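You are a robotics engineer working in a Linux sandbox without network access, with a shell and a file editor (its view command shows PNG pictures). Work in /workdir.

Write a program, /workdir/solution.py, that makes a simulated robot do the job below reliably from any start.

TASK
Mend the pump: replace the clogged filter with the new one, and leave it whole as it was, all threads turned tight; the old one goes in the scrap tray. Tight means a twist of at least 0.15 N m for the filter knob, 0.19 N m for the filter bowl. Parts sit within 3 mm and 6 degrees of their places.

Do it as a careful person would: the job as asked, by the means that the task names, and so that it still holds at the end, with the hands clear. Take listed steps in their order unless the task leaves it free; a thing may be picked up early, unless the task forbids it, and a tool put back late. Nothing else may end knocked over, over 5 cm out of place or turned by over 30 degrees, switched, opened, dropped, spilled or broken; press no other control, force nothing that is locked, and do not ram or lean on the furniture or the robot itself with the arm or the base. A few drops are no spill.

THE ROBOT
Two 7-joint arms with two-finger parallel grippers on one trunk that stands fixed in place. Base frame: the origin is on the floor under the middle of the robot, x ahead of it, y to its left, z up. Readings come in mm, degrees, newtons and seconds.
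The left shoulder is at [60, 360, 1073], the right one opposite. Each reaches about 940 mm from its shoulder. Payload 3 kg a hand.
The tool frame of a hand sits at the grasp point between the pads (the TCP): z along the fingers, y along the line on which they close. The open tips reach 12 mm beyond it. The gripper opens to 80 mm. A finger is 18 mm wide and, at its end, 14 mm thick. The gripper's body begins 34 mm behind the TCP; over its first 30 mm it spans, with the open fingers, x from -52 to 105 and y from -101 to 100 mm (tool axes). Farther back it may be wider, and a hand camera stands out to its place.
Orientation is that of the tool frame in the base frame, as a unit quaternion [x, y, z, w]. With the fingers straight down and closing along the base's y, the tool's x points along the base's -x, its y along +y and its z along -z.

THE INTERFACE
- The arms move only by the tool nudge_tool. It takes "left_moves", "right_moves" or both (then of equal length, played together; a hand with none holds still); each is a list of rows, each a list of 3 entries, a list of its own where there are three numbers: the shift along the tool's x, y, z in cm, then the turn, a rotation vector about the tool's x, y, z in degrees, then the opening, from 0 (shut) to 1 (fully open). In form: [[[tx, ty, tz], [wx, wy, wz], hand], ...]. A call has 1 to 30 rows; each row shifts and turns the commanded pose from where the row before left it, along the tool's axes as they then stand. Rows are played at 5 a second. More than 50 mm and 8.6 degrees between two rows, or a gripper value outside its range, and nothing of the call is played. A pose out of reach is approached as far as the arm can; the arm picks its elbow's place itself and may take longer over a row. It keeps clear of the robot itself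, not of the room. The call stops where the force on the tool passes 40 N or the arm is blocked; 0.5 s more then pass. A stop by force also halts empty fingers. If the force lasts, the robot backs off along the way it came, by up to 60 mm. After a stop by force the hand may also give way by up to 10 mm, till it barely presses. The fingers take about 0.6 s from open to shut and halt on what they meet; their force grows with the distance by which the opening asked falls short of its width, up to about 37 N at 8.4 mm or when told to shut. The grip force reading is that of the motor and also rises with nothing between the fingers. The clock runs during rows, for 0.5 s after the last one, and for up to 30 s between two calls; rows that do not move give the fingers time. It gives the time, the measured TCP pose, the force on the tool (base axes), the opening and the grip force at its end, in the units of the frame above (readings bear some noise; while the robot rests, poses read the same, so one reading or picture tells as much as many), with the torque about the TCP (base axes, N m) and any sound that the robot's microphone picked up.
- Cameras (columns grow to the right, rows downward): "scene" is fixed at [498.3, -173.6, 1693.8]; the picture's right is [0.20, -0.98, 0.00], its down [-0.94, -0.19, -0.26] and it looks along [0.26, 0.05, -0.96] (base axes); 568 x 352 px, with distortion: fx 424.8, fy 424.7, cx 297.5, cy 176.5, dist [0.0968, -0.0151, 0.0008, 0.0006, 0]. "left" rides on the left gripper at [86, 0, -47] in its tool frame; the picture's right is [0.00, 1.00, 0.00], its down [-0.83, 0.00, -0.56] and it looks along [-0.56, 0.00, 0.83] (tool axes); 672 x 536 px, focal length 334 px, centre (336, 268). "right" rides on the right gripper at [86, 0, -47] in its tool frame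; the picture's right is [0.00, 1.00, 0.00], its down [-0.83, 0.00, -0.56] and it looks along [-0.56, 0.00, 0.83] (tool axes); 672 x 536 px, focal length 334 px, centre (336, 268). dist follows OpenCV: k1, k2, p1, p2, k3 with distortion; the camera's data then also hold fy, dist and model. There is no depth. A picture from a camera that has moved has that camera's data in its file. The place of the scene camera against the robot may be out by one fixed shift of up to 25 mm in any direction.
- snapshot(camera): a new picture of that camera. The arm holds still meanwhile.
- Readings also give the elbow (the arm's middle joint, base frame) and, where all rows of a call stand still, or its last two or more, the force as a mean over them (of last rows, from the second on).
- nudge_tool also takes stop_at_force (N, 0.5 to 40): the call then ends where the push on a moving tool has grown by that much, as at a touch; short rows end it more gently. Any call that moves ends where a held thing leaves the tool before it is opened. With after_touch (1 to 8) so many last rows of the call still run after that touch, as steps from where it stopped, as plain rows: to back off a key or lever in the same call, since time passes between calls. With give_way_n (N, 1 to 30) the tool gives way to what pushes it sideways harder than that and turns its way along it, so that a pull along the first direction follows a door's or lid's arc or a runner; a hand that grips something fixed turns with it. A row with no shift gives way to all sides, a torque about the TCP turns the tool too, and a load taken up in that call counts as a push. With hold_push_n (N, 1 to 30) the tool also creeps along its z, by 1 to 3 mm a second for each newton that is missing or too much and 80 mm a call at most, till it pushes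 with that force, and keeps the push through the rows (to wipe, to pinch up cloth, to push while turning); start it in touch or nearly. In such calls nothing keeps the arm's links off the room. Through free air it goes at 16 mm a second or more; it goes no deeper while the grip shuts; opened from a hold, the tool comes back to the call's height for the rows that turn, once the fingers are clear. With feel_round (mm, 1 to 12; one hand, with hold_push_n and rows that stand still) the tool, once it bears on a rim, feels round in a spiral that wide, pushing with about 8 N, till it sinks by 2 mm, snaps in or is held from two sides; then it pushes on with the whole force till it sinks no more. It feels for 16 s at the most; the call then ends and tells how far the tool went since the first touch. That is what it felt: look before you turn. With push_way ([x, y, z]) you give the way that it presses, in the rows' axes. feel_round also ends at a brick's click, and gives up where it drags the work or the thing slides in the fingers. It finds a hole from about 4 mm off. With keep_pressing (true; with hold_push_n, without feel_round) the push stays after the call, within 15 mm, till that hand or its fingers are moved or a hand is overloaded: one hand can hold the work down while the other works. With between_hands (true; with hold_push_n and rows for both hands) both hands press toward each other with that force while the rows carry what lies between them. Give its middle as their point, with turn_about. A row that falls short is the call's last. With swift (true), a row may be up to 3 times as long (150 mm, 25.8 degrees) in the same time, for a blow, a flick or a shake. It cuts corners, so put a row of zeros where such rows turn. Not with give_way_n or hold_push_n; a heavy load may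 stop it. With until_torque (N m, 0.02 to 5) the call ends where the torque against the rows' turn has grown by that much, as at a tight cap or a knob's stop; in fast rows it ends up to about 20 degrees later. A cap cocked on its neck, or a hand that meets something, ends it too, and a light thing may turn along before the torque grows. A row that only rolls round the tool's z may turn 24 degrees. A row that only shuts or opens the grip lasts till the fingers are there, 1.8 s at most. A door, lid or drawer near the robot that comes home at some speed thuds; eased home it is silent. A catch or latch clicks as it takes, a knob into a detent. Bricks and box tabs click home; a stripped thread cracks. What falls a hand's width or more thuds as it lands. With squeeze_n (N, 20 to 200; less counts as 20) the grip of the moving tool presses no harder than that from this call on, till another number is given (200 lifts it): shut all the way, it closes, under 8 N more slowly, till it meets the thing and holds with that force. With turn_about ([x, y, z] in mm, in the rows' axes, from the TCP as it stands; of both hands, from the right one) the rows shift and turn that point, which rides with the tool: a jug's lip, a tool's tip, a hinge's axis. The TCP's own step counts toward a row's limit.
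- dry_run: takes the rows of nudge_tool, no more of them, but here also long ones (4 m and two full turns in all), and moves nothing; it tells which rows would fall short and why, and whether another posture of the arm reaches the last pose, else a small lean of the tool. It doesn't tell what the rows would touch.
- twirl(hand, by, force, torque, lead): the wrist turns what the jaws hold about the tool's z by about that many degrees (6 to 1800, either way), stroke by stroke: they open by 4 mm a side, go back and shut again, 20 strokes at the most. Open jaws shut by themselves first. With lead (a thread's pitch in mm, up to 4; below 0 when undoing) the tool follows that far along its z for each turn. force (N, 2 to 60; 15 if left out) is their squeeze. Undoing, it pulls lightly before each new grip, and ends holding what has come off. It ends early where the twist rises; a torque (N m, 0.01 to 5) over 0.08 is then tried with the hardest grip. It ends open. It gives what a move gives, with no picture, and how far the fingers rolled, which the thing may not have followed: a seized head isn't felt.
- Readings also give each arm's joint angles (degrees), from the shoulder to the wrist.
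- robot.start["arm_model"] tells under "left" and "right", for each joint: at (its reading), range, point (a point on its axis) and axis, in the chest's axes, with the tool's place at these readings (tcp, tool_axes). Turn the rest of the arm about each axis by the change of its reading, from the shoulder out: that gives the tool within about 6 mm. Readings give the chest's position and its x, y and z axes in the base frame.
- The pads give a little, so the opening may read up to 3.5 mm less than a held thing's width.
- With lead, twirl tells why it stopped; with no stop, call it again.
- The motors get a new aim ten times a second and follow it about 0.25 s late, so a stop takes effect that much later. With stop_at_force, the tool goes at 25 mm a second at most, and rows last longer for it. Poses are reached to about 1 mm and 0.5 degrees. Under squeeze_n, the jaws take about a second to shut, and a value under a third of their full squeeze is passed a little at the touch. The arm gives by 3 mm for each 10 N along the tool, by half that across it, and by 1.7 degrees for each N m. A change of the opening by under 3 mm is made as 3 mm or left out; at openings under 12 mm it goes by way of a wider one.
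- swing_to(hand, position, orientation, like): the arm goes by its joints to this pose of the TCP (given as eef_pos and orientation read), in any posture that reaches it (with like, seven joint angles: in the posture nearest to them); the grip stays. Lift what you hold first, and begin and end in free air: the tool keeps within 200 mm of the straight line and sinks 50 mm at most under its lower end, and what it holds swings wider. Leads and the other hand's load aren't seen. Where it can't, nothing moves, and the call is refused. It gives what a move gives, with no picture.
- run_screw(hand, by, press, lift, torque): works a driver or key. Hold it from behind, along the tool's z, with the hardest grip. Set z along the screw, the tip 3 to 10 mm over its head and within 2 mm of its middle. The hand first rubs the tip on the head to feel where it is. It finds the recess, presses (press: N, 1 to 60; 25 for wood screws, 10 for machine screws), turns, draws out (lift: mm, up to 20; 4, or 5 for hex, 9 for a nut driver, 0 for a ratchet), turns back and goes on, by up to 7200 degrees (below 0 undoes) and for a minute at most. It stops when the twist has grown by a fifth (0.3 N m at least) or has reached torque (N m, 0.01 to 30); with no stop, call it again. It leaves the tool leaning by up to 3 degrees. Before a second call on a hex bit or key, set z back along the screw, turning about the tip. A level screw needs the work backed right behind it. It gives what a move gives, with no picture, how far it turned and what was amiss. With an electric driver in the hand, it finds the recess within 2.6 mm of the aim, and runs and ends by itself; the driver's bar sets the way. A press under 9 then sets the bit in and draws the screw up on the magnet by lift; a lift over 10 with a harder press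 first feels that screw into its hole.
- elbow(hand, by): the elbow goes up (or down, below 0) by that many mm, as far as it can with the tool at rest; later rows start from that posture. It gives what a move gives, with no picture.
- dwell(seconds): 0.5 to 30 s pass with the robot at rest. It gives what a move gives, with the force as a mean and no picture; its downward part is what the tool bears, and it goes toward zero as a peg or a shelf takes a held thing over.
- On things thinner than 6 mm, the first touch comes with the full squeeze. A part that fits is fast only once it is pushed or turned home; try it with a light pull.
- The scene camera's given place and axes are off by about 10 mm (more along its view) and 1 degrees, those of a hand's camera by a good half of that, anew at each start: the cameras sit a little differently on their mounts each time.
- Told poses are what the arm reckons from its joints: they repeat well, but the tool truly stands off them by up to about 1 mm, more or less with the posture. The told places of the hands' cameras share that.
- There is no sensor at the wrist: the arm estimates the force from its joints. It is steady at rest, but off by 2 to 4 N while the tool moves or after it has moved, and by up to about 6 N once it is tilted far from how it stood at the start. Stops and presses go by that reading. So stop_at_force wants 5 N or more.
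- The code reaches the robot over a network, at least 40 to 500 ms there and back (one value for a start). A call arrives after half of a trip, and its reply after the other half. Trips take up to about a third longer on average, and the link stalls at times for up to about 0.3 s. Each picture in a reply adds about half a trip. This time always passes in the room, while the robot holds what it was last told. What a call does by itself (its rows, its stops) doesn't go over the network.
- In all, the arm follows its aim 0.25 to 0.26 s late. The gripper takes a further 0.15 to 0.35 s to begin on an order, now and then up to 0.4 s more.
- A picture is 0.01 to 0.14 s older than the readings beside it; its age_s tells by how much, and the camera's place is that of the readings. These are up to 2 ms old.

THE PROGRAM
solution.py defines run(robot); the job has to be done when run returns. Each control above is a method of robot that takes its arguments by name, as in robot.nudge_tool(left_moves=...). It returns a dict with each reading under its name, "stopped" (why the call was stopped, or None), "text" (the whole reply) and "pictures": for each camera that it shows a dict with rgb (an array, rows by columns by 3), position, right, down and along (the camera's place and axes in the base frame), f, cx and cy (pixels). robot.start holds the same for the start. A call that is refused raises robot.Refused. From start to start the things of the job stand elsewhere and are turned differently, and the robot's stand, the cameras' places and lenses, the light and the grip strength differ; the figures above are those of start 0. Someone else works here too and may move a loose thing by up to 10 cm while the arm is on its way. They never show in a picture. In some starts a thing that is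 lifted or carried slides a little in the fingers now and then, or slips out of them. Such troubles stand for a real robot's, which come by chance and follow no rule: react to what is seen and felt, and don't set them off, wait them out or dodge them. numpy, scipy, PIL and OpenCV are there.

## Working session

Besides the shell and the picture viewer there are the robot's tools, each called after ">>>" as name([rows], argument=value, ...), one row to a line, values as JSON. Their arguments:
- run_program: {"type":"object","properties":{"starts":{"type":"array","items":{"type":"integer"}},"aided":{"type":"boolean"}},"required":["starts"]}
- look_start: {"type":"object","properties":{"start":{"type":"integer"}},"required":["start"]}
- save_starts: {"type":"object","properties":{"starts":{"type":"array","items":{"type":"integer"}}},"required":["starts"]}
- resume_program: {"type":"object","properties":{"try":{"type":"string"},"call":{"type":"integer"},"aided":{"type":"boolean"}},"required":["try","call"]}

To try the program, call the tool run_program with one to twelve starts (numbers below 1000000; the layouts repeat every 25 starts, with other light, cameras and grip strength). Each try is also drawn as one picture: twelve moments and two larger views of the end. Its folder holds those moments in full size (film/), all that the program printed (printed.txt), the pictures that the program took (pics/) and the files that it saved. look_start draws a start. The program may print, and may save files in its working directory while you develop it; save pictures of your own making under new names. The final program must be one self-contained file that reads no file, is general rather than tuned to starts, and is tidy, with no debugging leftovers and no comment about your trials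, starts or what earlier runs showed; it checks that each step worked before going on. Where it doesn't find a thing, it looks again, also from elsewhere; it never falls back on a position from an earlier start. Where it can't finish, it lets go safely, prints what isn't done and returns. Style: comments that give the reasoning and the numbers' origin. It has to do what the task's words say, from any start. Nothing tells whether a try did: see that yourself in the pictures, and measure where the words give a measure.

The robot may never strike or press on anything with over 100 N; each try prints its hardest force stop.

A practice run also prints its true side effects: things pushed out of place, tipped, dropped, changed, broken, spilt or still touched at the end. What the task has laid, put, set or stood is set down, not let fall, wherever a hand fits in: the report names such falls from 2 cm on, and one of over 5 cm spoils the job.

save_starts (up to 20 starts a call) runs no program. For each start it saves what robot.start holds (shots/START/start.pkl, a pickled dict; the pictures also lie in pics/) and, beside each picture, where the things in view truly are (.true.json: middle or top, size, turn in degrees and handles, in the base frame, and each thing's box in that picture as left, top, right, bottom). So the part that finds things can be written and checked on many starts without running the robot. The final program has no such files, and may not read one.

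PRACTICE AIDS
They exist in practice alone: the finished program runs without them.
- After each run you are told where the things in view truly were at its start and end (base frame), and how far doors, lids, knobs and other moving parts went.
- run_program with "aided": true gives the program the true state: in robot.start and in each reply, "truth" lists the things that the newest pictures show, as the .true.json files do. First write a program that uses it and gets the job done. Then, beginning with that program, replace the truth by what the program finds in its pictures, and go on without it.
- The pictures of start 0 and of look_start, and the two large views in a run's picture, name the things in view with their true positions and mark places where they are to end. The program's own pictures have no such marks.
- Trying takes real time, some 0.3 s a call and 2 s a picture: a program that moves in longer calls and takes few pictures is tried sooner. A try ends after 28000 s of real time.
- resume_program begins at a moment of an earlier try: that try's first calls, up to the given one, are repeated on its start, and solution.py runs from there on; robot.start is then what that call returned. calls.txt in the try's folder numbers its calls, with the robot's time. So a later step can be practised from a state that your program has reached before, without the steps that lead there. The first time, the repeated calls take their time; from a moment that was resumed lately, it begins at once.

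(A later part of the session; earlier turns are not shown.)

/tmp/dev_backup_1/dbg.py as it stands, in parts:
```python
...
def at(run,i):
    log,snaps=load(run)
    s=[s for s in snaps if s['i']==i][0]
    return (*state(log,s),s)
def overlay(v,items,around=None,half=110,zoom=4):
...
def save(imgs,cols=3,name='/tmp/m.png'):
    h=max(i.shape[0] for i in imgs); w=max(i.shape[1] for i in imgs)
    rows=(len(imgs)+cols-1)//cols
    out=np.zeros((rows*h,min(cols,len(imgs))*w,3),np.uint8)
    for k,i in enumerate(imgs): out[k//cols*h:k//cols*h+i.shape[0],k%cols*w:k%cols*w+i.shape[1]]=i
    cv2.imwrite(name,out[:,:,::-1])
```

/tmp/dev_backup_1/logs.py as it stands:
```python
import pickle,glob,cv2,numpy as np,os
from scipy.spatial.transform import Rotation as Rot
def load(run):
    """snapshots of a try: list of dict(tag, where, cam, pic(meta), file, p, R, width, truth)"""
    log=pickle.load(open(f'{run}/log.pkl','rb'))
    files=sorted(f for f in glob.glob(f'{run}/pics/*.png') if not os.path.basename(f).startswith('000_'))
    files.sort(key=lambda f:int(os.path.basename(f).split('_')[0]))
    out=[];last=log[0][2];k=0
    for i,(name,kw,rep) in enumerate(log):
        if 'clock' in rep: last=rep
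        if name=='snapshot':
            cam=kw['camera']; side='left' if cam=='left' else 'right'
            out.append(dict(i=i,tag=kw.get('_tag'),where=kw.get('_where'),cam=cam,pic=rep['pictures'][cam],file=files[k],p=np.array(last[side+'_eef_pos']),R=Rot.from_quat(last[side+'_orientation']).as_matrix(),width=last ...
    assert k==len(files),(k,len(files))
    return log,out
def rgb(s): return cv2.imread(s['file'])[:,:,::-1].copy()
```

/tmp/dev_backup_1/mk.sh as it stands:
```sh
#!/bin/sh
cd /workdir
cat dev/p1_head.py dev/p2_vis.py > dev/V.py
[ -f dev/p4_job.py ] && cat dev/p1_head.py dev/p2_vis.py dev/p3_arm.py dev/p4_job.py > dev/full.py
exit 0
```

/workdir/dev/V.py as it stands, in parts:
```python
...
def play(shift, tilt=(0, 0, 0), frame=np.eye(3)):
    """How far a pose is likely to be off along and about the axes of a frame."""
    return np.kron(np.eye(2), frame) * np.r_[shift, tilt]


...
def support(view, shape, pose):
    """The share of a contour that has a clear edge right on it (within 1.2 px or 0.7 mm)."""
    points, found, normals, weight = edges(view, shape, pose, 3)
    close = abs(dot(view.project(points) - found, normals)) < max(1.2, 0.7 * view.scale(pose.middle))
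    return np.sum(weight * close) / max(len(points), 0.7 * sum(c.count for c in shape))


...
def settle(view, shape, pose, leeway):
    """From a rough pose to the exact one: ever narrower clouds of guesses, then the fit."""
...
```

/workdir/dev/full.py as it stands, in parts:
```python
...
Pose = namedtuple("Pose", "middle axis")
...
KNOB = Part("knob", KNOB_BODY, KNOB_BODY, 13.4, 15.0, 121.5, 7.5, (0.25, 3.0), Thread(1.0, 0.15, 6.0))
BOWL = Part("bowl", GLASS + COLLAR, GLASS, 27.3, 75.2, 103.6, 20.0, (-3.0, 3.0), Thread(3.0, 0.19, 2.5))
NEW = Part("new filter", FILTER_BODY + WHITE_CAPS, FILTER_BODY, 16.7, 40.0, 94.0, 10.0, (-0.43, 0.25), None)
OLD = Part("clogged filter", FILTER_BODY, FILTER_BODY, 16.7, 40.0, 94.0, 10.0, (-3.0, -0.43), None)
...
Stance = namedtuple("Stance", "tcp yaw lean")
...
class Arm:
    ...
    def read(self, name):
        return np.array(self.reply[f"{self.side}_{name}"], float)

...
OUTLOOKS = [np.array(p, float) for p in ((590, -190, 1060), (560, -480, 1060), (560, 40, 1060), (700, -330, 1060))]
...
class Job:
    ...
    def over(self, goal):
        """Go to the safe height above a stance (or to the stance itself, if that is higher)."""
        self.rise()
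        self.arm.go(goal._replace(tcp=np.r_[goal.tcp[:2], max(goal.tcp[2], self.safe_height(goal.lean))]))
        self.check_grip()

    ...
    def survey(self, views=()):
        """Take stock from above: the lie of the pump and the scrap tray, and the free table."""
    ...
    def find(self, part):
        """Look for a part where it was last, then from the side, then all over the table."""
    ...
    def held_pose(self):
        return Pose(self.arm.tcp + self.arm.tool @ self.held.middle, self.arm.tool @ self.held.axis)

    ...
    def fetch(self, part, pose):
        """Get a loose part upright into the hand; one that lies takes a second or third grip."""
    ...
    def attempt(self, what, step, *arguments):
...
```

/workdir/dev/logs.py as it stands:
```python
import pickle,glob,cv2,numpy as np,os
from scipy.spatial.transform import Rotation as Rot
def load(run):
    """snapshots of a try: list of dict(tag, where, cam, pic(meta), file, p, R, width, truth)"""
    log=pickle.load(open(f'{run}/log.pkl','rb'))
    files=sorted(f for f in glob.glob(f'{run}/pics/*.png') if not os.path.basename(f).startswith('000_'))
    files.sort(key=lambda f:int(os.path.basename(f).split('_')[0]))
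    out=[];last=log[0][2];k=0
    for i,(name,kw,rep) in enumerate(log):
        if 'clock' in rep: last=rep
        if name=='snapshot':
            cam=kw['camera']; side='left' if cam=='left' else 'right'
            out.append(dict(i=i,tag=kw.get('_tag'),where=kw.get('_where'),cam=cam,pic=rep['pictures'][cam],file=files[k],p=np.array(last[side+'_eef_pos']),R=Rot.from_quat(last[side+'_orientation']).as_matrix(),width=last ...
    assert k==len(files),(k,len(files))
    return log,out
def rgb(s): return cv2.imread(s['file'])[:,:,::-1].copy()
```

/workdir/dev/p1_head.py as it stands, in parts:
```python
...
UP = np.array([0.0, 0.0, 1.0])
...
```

View /tmp/m.png

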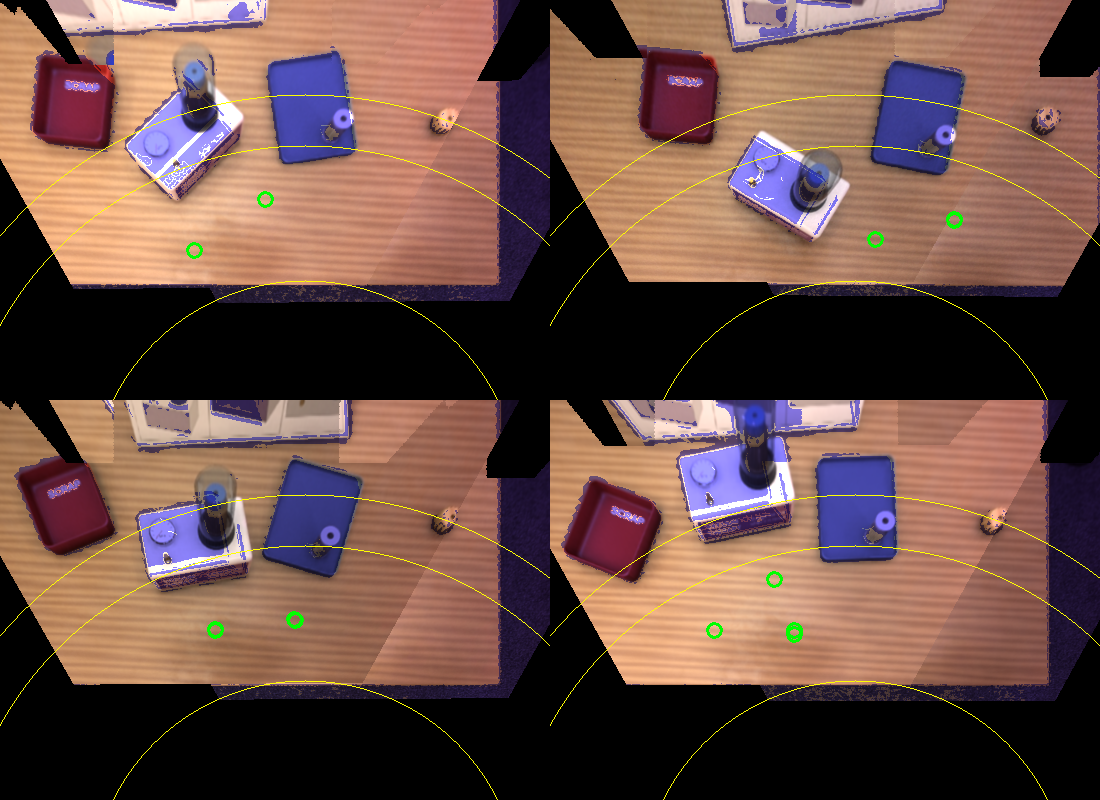

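```bash
cd /workdir; cat > dev/res.py <<'EOF'
"""res.py run call script -> solution.py that restores the Job's state at that call and runs script's body(job, robot)"""
import sys,pickle,numpy as np,subprocess
run,call,script=sys.argv[1],int(sys.argv[2]),sys.argv[3]
log=pickle.load(open(f'/workdir/runs/{run}/log.pkl','rb'))
j=log[call+1][1]['_job']
def L(x): return None if x is None else np.array(x).tolist()
code=f'''

def _restore(robot):
    job = Job(robot); P = {{p.name: p for p in (KNOB, BOWL, NEW, OLD)}}
    job.foot = np.array({L(j['foot'])}); job.heading = {j['heading']}; job.arm.mount[:] = {L(j['mount'])}
    tray = {L(j['tray'])}; job.tray = None if tray is None else np.array(tray)
    job.places = {{P[k]: Pose(np.array(v[0]), np.array(v[1])) for k, v in {({k:L(v) for k,v in j['places'].items()})}.items()}}
    job.part = P.get({j['part']!r}); held = {L(j['held'])}
    job.held = held and Pose(np.array(held[0]), np.array(held[1]))
    job.arm.opening = 0.0 if job.part else job.arm.width
    return job

def run(robot):
    body(_restore(robot), robot)
'''
subprocess.run(['/workdir/dev/mk.sh'])
open('/workdir/solution.py','w').write(open('/workdir/dev/full.py').read()+code+open(script).read()+open('/workdir/dev/log_tail.py').read())
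print('built from',log[call][1].get('_tag'))
EOF
cat > dev/x_drop.py <<'EOF'

def _truth(robot, name):
    rep = robot.snapshot(camera="scene")
    for t in rep.get("truth") or []:
        if t["name"] == name:
            return t
def body(job, robot):
    job.survey()
    names = {KNOB: "filter knob", NEW: "filter", BOWL: "filter bowl"}
    for part, n in PLAN:
        for k in range(n):
            def get():
                job.fetch(part, job.find(part))
            t0 = job.arm.reply["clock"]
            if not job.attempt("fetch", get):
                print("FAILED", part.name); break
            took = job.arm.reply["clock"] - t0
            job.over(Stance(np.array([680.0, -120.0, 0]), 0.0, 0.0))
            a = job.arm
            # let go in the middle of a sideways move
            rows = [[[0, -V, 0], [0, 0, 0], 0.0]] * 2 + [[[0, -V, 0], [0, 0, 0], 1.0]] * 3
            a.reply = robot.nudge_tool(right_moves=rows); a.opening = 80.0
            job.places[part] = job.held_pose(); job.part = None
            a.call("dwell", seconds=2); at = a.tcp
            job.over(Stance(OUTLOOKS[1], 0.0, 0.0))
            t = _truth(robot, names[part])
            print(part.name, f"fetch {took:.0f}s; dropped before", at.round(), "->", t and (t["centre"], t["tilt"]))
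PLAN = [(KNOB, 5), (NEW, 4), (BOWL, 4)]; V = 2.5
EOF
python3 dev/trace.py runs/018_start3 86 93 | cut -c1-120; python3 dev/res.py 018_start3 91 dev/x_drop.py
```

```text
86 nudge go<over<set_down<park<take_off t=358 p=[590.  -80.6 896.5] y=1 l=1 w=26.1
87 nudge go<set_down<park<take_off t=360 p=[590.  -79.8 778.2] y=-0 l=0 w=26.1
88 nudge feel<set_down<park<take_off t=363 p=[590.1 -79.6 756.3] y=-0 l=0 w=26.1
89 nudge jaws<let_go<set_down<park<take_off t=364 p=[590.  -79.6 754.4] y=-0 l=0 w=45.2
90 nudge go<set_down<park<take_off t=366 p=[589.5 -79.3 795. ] y=-0 l=0 w=45.2
91 nudge go<rise<over<visit_stem<find<scrap t=368 p=[589.7 -79.3 930.3] y=-0 l=0 w=45.2
92 nudge go<over<visit_stem<find<scrap t=371 p=[ 837.1 -170.2  930.5] y=0 l=0 w=45.2
93 snaps visit_stem<find<scrap foot=[ 837.9 -170.3  740.7] P[831,-136,802]y-79 N[774,-394,764] K[590,-80,747] B[689,-201
built from go<rise<over<visit_stem<find<scrap
```

```bash
cd /workdir; sed -i 's/\[680.0, -120.0, 0\]/[660.0, -330.0, 0]/' dev/x_drop.py; python3 dev/res.py 018_start3 91 dev/x_drop.py
```

```text
built from go<rise<over<visit_stem<find<scrap
```

>>> resume_program(try="018_start3", call=91, aided=true)

```text
start 3: the program ran to its end; ended at 1146 s after 458 calls; force stops 1, the hardest at 40 N; side effects: vf bowl was dropped, not set down; picture: runs/022_start3/film.png
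truly, at the start (base frame, mm): vacuum therapy pump middle [832.0, -134.0, 802.0], turned -78.0 degrees; filter middle [774.0, -394.0, 764.0], turned -88.0 degrees; filter knob middle [840.0, -170.0, 861.0], turned -78.0 degrees; filter bowl middle [840.0, -170.0, 844.0], turned -78.0 degrees; clogged filter middle [840.0, -170.0, 834.0], turned -78.0 degrees; scrap top [773.0, 108.0, 744.0], turned -112.0 degrees
truly, at the end (base frame, mm): 
knob fetch 26s; dropped before [ 661. -455.  897.] -> ([661.0, -410.0, 747.0], 0)
knob fetch 18s; dropped before [ 660. -455.  897.] -> None
knob fetch 14s; dropped before [ 660. -456.  899.] -> ([657.0, -423.0, 747.0], 180)
knob fetch 54s; dropped before [ 660. -455.  895.] -> ([660.0, -416.0, 747.0], 0)
knob fetch 15s; dropped before [ 660. -455.  898.] -> ([659.0, -421.0, 747.0], 0)
new filter fetch 28s; dropped before [ 660. -454.  912.] -> ([683.0, -346.0, 760.0], 180)
new filter fetch 20s; dropped before [ 660. -454.  912.] -> ([658.0, -421.0, 775.0], 180)
new filter fetch 53s; dropped before [ 661. -454.  913.] -> ([666.0, -375.0, 756.0], 90)
new filter fetch 132s; dropped before [ 660. -455.  914.] -> ([652.0, -372.0, 756.0], 90)
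bowl fetch 15s; dropped before [ 661. -455.  939.] -> ([683.0, -555.0, 777.0], 180)
bowl fetch 89s; dropped before [ 661. -455.  940.] -> ([686.0, -566.0, 777.0], 180)
bowl fetch 95s; dropped before [ 660. -454.  941.] -> None
bowl fetch 60s; dropped before [ 660. -455.  939.] -> None
```

```bash
cd /workdir; ls runs | tail -n 4; python3 dev/trace.py runs/022_start3 0 1000 -f | sed 's/nudge //' | grep -E 'snaps|STOP|jaws<take|jaws<let_go' | sed -E 's/foot=\[[^]]*\] //; s/P\[[^]]*\]y-?[0-9]+ //; s/<get<body//; s/O\[[^]]*\]//' | cut -c1-170 | head -n 170
```

```text
021_start17
021_start18
021_start9
022_start3
2 snaps survey<body N[774,-394,764] K[590,-80,747] B[689,-201,777] 
4 snaps survey<body N[774,-394,764] K[590,-80,747] B[689,-201,777] 
6 snaps find N[774,-394,764] K[590,-80,747] B[689,-201,777] 
9 snaps pick_up<fetch N[774,-394,764] K[583,14,747] B[689,-201,777] 
12 snaps find<pick_up<fetch N[774,-394,764] K[583,14,747] B[689,-201,777] 
16 snaps pick_up<fetch N[774,-394,764] K[583,14,747] B[689,-201,777] 
21 jaws<take<pick_up<fetch t=399 p=[583.1  14.6 755.3] y=-0 l=0 w=26.1 F=[-0.1 -1.8  0.5] Tz=0.09
28 snaps _truth<body foot=None N[774,-394,764] K[661,-410,747] B[689,-201,777] 
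30 snaps find N[774,-394,764] K[661,-410,747] B[689,-201,777] 
35 snaps pick_up<fetch N[774,-394,764] K[661,-410,747] B[689,-201,777] 
41 jaws<take<pick_up<fetch t=430 p=[ 661.1 -409.3  755.5] y=0 l=0 w=26.1 F=[ 0.9 -0.5 -1.1] Tz=-0.08
48 snaps _truth<body foot=None
50 snaps find foot=[ 837.9 -170.3  740.7]
55 snaps pick_up<fetch foot=[ 837.9 -170.3  740.7]
57 feel<take<pick_up<fetch t=455 p=[ 681.2 -398.6  752.7] y=-0 l=0 w=51.2 F=[-0.7 -0.8  1.5] Tz=-0.01 STOP stopped in row 12 (right hand): the force on the tool passed
58 jaws<take<pick_up<fetch t=457 p=[ 681.2 -398.6  752.7] y=-0 l=0 w=26.1 F=[-0.2 -0.8  0.5] Tz=0.0
65 snaps _truth<body foot=None N[774,-394,764] K[657,-423,747]t180 B[689,-201,777] 
67 snaps find N[774,-394,764] K[657,-423,747]t180 B[689,-201,777] 
71 snaps pick_up<fetch N[774,-394,764] K[657,-423,747]t180 B[689,-201,777] 
77 jaws<take<pick_up<fetch t=486 p=[ 657.8 -422.4  758.4] y=0 l=22 w=26.1 F=[-0.2 -0.3 -0.4] Tz=0.01
83 jaws<let_go<set_down<park<fetch t=501 p=[ 590.2 -148.9  772. ] y=90 l=60 w=43.9 F=[1.2 0.2 2.8] Tz=0.01
87 snaps find<fetch N[774,-394,764] K[593,-129,747] B[689,-201,777] 
91 snaps pick_up<fetch N[774,-394,764] K[593,-129,747] B[689,-201,777] 
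97 jaws<take<pick_up<fetch t=522 p=[ 593.9 -128.9  755.5] y=-0 l=0 w=27.1 F=[-1.1 -0.9 -0.8] Tz=0.0
104 snaps _truth<body foot=None N[774,-394,764] K[660,-416,747] B[689,-201,777] 
106 snaps find N[774,-394,764] K[660,-416,747] B[689,-201,777] 
110 snaps pick_up<fetch N[774,-394,764] K[660,-416,747] B[689,-201,777] 
114 jaws<take<pick_up<fetch t=550 p=[ 661.3 -416.   755.5] y=0 l=0 w=27.1 F=[-0.4  0.4 -0.8] Tz=0.05
121 snaps _truth<body foot=None N[774,-394,764] K[659,-421,747] B[689,-201,777] 
123 snaps find N[774,-394,764] K[659,-421,747] B[689,-201,777] 
127 snaps pick_up<fetch N[774,-394,764] K[659,-421,747] B[689,-201,777] 
133 jaws<take<pick_up<fetch t=590 p=[ 774.  -393.6  774.7] y=-0 l=0 w=34.0 F=[-0.4 -0.8 -1.5] Tz=-0.11
140 snaps _truth<body foot=None N[683,-346,760]t180 K[658,-427,747] B[689,-201,777] 
142 snaps find N[683,-346,760]t180 K[658,-427,747] B[689,-201,777] 
148 snaps pick_up<fetch N[683,-346,760]t180 K[658,-427,747] B[689,-201,777] 
154 jaws<take<pick_up<fetch t=623 p=[ 684.3 -345.5  770.1] y=45 l=0 w=34.0 F=[-1.3 -0.9  0.2] Tz=-0.06
161 snaps _truth<body foot=None N[658,-421,775]t180 K[658,-427,747] B[689,-201,777] 
163 snaps find N[658,-421,775]t180 K[658,-427,747] B[689,-201,777] 
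168 snaps pick_up<fetch N[658,-421,775]t180 B[689,-201,777] 
175 jaws<take<pick_up<fetch t=656 p=[ 657.7 -420.5  785.4] y=-75 l=22 w=34.0 F=[0.7 1.1 0.5] Tz=0.07
180 feel<set_down<park<fetch t=667 p=[ 590.1 -259.6  770.6] y=-0 l=22 w=34.0 F=[-0.7  0.1  0.3] Tz=0.14 STOP stopped in row 13 (right hand): the force on the tool change
181 jaws<let_go<set_down<park<fetch t=668 p=[ 590.1 -259.6  770.6] y=-0 l=22 w=51.8 F=[-0.5  0.3  0. ] Tz=0.12
185 snaps find<fetch foot=[ 837.9 -170.3  740.7]
190 snaps pick_up<fetch foot=[ 837.9 -170.3  740.7]
196 jaws<take<pick_up<fetch t=689 p=[ 590.4 -259.   770.8] y=-0 l=0 w=34.0 F=[-0.4 -0.6 -1.4] Tz=0.01
203 snaps _truth<body foot=None N[666,-375,756]t90 K[659,-430,747] B[689,-201,777] 
205 snaps find N[666,-375,756]t90 K[659,-430,747] B[689,-201,777] 
211 snaps pick_up<fetch N[666,-375,756]t90 K[659,-430,747] B[689,-201,777] 
218 jaws<take<pick_up<fetch t=724 p=[ 665.5 -384.4  762.8] y=84 l=45 w=33.3 F=[ 0.8 -0.6  0.9] Tz=-0.02
223 feel<set_down<park<fetch t=734 p=[ 590.7 -389.5  762.6] y=90 l=44 w=33.3 F=[0.2 0.2 1.7] Tz=0.06 STOP stopped in row 12 (right hand): the force on the tool change
224 jaws<let_go<set_down<park<fetch t=735 p=[ 590.7 -389.6  762.6] y=90 l=44 w=51.2 F=[ 0.7 -0.7  1.6] Tz=0.09
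228 snaps find<fetch N[590,-380,756]t90 K[659,-430,747] B[689,-201,777] 
233 snaps pick_up<fetch N[590,-380,756]t90 K[659,-430,747] B[689,-201,777] 
241 jaws<take<pick_up<fetch t=764 p=[ 590.7 -390.5  763.4] y=89 l=15 w=33.3 F=[-0.1 -2.1  1.6] Tz=0.07
246 feel<set_down<park<fetch t=775 p=[ 559.5 -179.4  763.2] y=-0 l=14 w=33.3 F=[-0.3 -1.   0.6] Tz=0.0 STOP stopped in row 12 (right hand): the force on the tool change
247 jaws<let_go<set_down<park<fetch t=777 p=[ 559.5 -179.4  763.2] y=-0 l=14 w=51.2 F=[-0.2 -0.8  0.6] Tz=0.01
251 snaps find<fetch N[570,-180,756]t90 K[659,-430,747] B[689,-201,777] 
256 snaps pick_up<fetch N[570,-180,756]t90 K[659,-430,747] B[689,-201,777] 
260 jaws<take<pick_up<fetch t=798 p=[ 559.4 -178.8  763.1] y=-0 l=22 w=33.3 F=[-1.3 -1.3  0.2] Tz=0.02
265 feel<set_down<park<fetch t=810 p=[ 569.7 -154.3  773.5] y=90 l=60 w=33.3 F=[ 1.6 -1.2  1.4] Tz=-0.07 STOP stopped in row 11 (right hand): the force on the tool change
266 jaws<let_go<set_down<park<fetch t=811 p=[ 569.7 -154.3  773.4] y=90 l=60 w=51.2 F=[ 1.6 -0.9  1. ] Tz=-0.07
270 snaps find<fetch N[570,-157,760] K[659,-430,747] B[689,-201,777] 
273 snaps pick_up<fetch N[570,-157,760] K[659,-430,747] B[689,-201,777] 
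280 jaws<take<pick_up<fetch t=833 p=[ 569.2 -156.1  771.1] y=0 l=0 w=32.3 F=[ 0.5 -0.8 -0.4] Tz=-0.08
287 snaps _truth<body foot=None N[652,-372,756]t90 K[659,-430,747] B[689,-201,777] 
289 snaps find N[652,-372,756]t90 K[659,-430,747] B[689,-201,777] 
292 snaps pick_up<fetch N[652,-372,756]t90 K[659,-430,747] B[689,-201,777] 
297 jaws<take<pick_up<fetch t=860 p=[ 689.7 -200.   797.9] y=-0 l=1 w=53.8 F=[-0.3  0.  -0.2] Tz=0.07
303 snaps _truth<body foot=None N[652,-372,756]t90 K[659,-432,747] B[683,-555,777]t180 
305 snaps find N[652,-372,756]t90 K[659,-432,747] B[683,-555,777]t180 
310 snaps pick_up<fetch N[652,-372,756]t90 K[659,-432,747] B[683,-555,777]t180 
316 jaws<take<pick_up<fetch t=889 p=[ 683.4 -554.4  798.9] y=45 l=22 w=54.1 F=[-1.3 -0.7 -0.7] Tz=-0.05
322 jaws<let_go<set_down<park<fetch t=902 p=[ 629.9 -278.6  773.4] y=90 l=61 w=71.9 F=[ 1.6 -0.9  2.5] Tz=-0.06
326 snaps find<fetch N[652,-372,756]t90 K[659,-432,747] B[629,-292,768]t90 
330 snaps pick_up<fetch N[652,-372,756]t90 K[659,-432,747] B[629,-292,768]t90 
335 jaws<take<pick_up<fetch t=928 p=[ 628.9 -311.8  773.3] y=90 l=12 w=53.8 F=[-1.5 -0.6 -0.8] Tz=-0.01
340 feel<set_down<park<fetch t=939 p=[ 650.4 -300.8  804.6] y=90 l=60 w=53.5 F=[ 0.9 -1.1  0.8] Tz=-0.01 STOP stopped in row 13 (right hand): the force on the tool change
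341 jaws<let_go<set_down<park<fetch t=940 p=[ 649.7 -301.5  805.1] y=90 l=60 w=71.6 F=[ 1.4 -1.5  1.1] Tz=-0.05
345 snaps find<fetch N[652,-372,756]t90 K[659,-432,747] B[648,-298,777] 
349 snaps pick_up<fetch N[652,-372,756]t90 K[659,-432,747] B[648,-298,777] 
353 jaws<take<pick_up<fetch t=960 p=[ 647.9 -298.   797.8] y=-0 l=0 w=54.5 F=[-0.1  0.8 -2.3] Tz=0.08
359 snaps _truth<body foot=None N[652,-372,756]t90 K[659,-428,747] B[686,-566,777]t180 
361 snaps find N[652,-372,756]t90 K[659,-428,747] B[686,-566,777]t180 
365 snaps pick_up<fetch N[652,-372,756]t90 K[659,-428,747] B[686,-566,777]t180 
372 jaws<take<pick_up<fetch t=988 p=[ 686.2 -566.5  798.9] y=45 l=22 w=54.8 F=[ 0.   0.1 -1.2] Tz=0.1
377 feel<set_down<park<fetch t=1001 p=[ 630.3 -279.2  775.1] y=90 l=60 w=54.5 F=[1.3 0.2 1.2] Tz=0.05 STOP stopped in row 12 (right hand): the force on the tool change
378 jaws<let_go<set_down<park<fetch t=1002 p=[ 630.4 -279.1  775.2] y=90 l=60 w=72.6 F=[1.4 0.3 1.5] Tz=0.06
382 snaps find<fetch N[652,-372,756]t90 K[659,-428,747] B[643,-293,768]t90 
386 snaps pick_up<fetch N[652,-372,756]t90 K[659,-428,747] B[643,-293,768]t90 
391 jaws<take<pick_up<fetch t=1028 p=[ 643.7 -311.9  773.8] y=90 l=12 w=53.5 F=[-1.  -1.3  0.4] Tz=0.0
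396 feel<set_down<park<fetch t=1039 p=[ 649.8 -300.5  804.8] y=90 l=60 w=53.5 F=[ 1.8 -0.8  1.7] Tz=-0.05 STOP stopped in row 13 (right hand): the force on the tool chang
397 jaws<let_go<set_down<park<fetch t=1040 p=[ 649.8 -300.5  804.8] y=90 l=60 w=71.6 F=[ 2.4 -0.7  2. ] Tz=-0.11
401 snaps find<fetch N[652,-372,756]t90 K[659,-428,747] B[649,-296,777] 
405 snaps pick_up<fetch N[652,-372,756]t90 K[659,-428,747] B[649,-296,777] 
413 jaws<take<pick_up<fetch t=1064 p=[ 650.2 -296.2  798.7] y=-0 l=0 w=53.8 F=[ 0.6 -0.9 -0.6] Tz=0.02
419 snaps _truth<body foot=None
421 snaps find foot=[ 837.9 -170.3  740.7]
425 snaps pick_up<fetch foot=[ 837.9 -170.3  740.7]
430 jaws<take<pick_up<fetch t=1099 p=[ 718.9 -518.7  774.3] y=93 l=22 w=53.5 F=[-1.2 -0.2 -2.9] Tz=-0.05
435 feel<set_down<park<fetch t=1110 p=[ 650.4 -296.5  801.7] y=90 l=60 w=53.5 F=[ 2.9 -0.4  1.4] Tz=-0.14 STOP stopped in row 13 (right hand): the force on the tool chang
436 jaws<let_go<set_down<park<fetch t=1112 p=[ 650.4 -296.6  801.6] y=90 l=60 w=71.6 F=[ 2.9 -0.4  1.4] Tz=-0.14
440 snaps find<fetch foot=[ 837.9 -170.3  740.7]
446 snaps pick_up<fetch foot=[ 837.9 -170.3  740.7]
452 jaws<take<pick_up<fetch t=1136 p=[ 650.8 -294.5  797.4] y=0 l=0 w=54.1 F=[ 0.3  0.5 -1. ] Tz=-0.02
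458 snaps _truth<body foot=None
```

View /workdir/runs/022_start3/film.png

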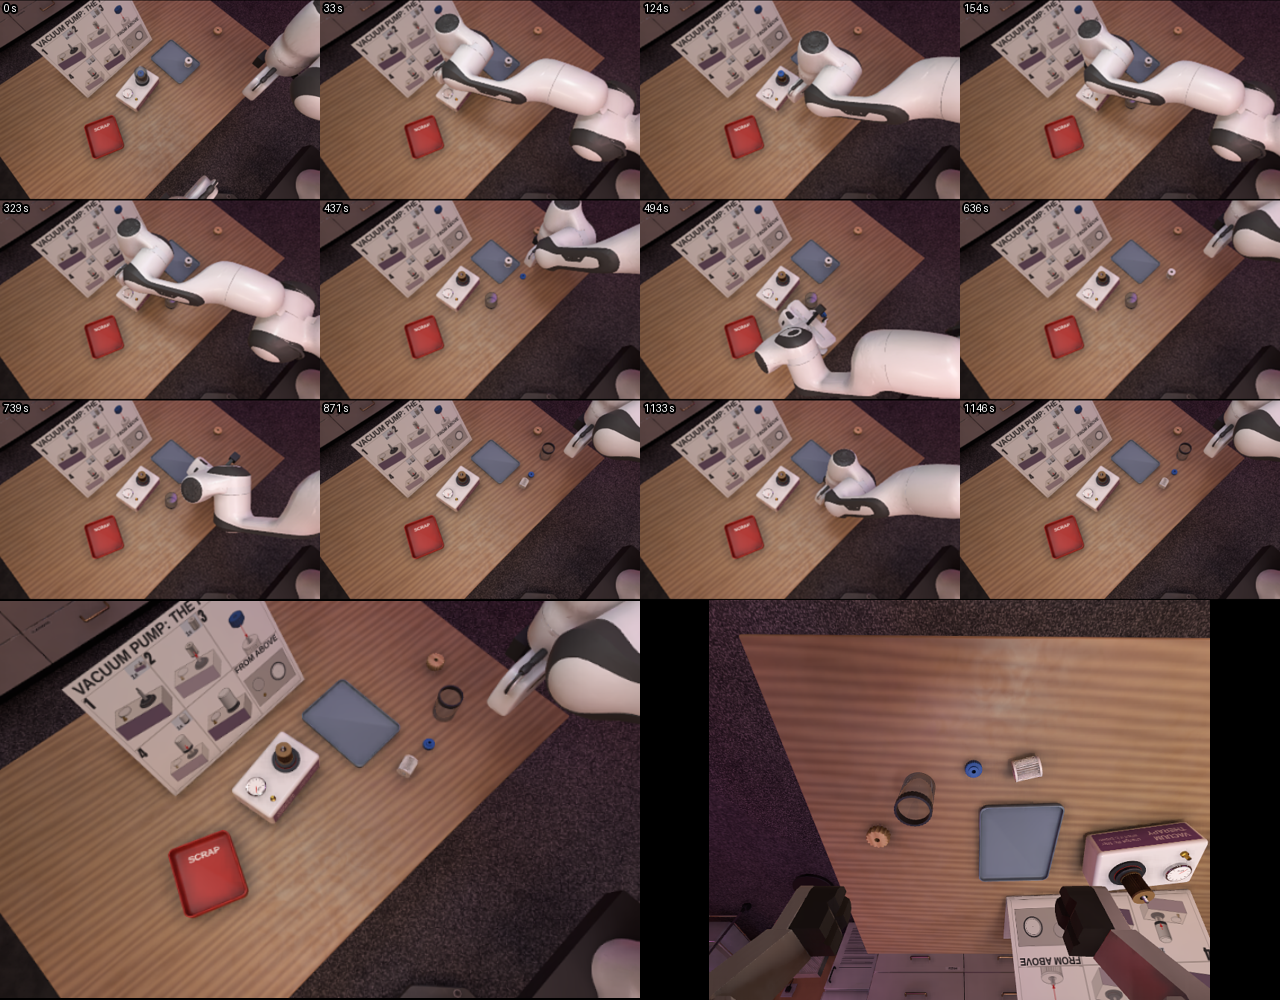

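```bash
cd /workdir; cat > /tmp/a.py <<'EOF'
from dbg import *
ims=[]
for i in (55,71,110):
    job,v,s=at('runs/022_start3',i)
    p=job.places[KNOB]; print(i,p)
    for ax in (UP,-UP):
        q=settle(v,KNOB.shape,Pose(np.r_[p.middle[:2],748.2],ax),play((3,3,1)))
        print('   ',q,support(v,KNOB.shape,q))
        ims.append(overlay(v,[(KNOB.shape,q)],half=50,zoom=5))
save(ims,2)
log,S=load('runs/022_start3')
for i in (56,57,58): print(log[i][2]['right_eef_pos'],log[i][1]['_job']['places']['knob'])
EOF
dev/py /tmp/a.py
```

```text
55 Pose(middle=array([ 679.85, -399.26,  747.32]), axis=array([0., 0., 1.]))
    Pose(middle=array([ 680.61, -398.65,  744.31]), axis=array([0., 0., 1.])) 0.8823529411764706
    Pose(middle=array([ 680.99, -398.66,  746.9 ]), axis=array([ 0.,  0., -1.])) 1.0
71 Pose(middle=array([ 658.01, -422.56,  747.74]), axis=array([ 0.,  0., -1.]))
    Pose(middle=array([ 657.09, -422.86,  745.2 ]), axis=array([0., 0., 1.])) 0.7794117647058824
    Pose(middle=array([ 657.39, -422.86,  747.96]), axis=array([ 0.,  0., -1.])) 0.9558823529411765
110 Pose(middle=array([ 661.37, -415.68,  747.9 ]), axis=array([0., 0., 1.]))
    Pose(middle=array([ 661.34, -416.03,  747.8 ]), axis=array([0., 0., 1.])) 1.0
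    Pose(middle=array([ 661.7 , -416.03,  750.33]), axis=array([ 0.,  0., -1.])) 0.8529411764705882
[681.0, -398.7, 791.4] (array([ 680.74, -398.65,  744.12]), array([0., 0., 1.]))
[681.2, -398.6, 752.7] (array([ 680.74, -398.65,  744.12]), array([0., 0., 1.]))
[681.2, -398.6, 752.7] (array([ 680.74, -398.65,  744.12]), array([0., 0., 1.]))
```

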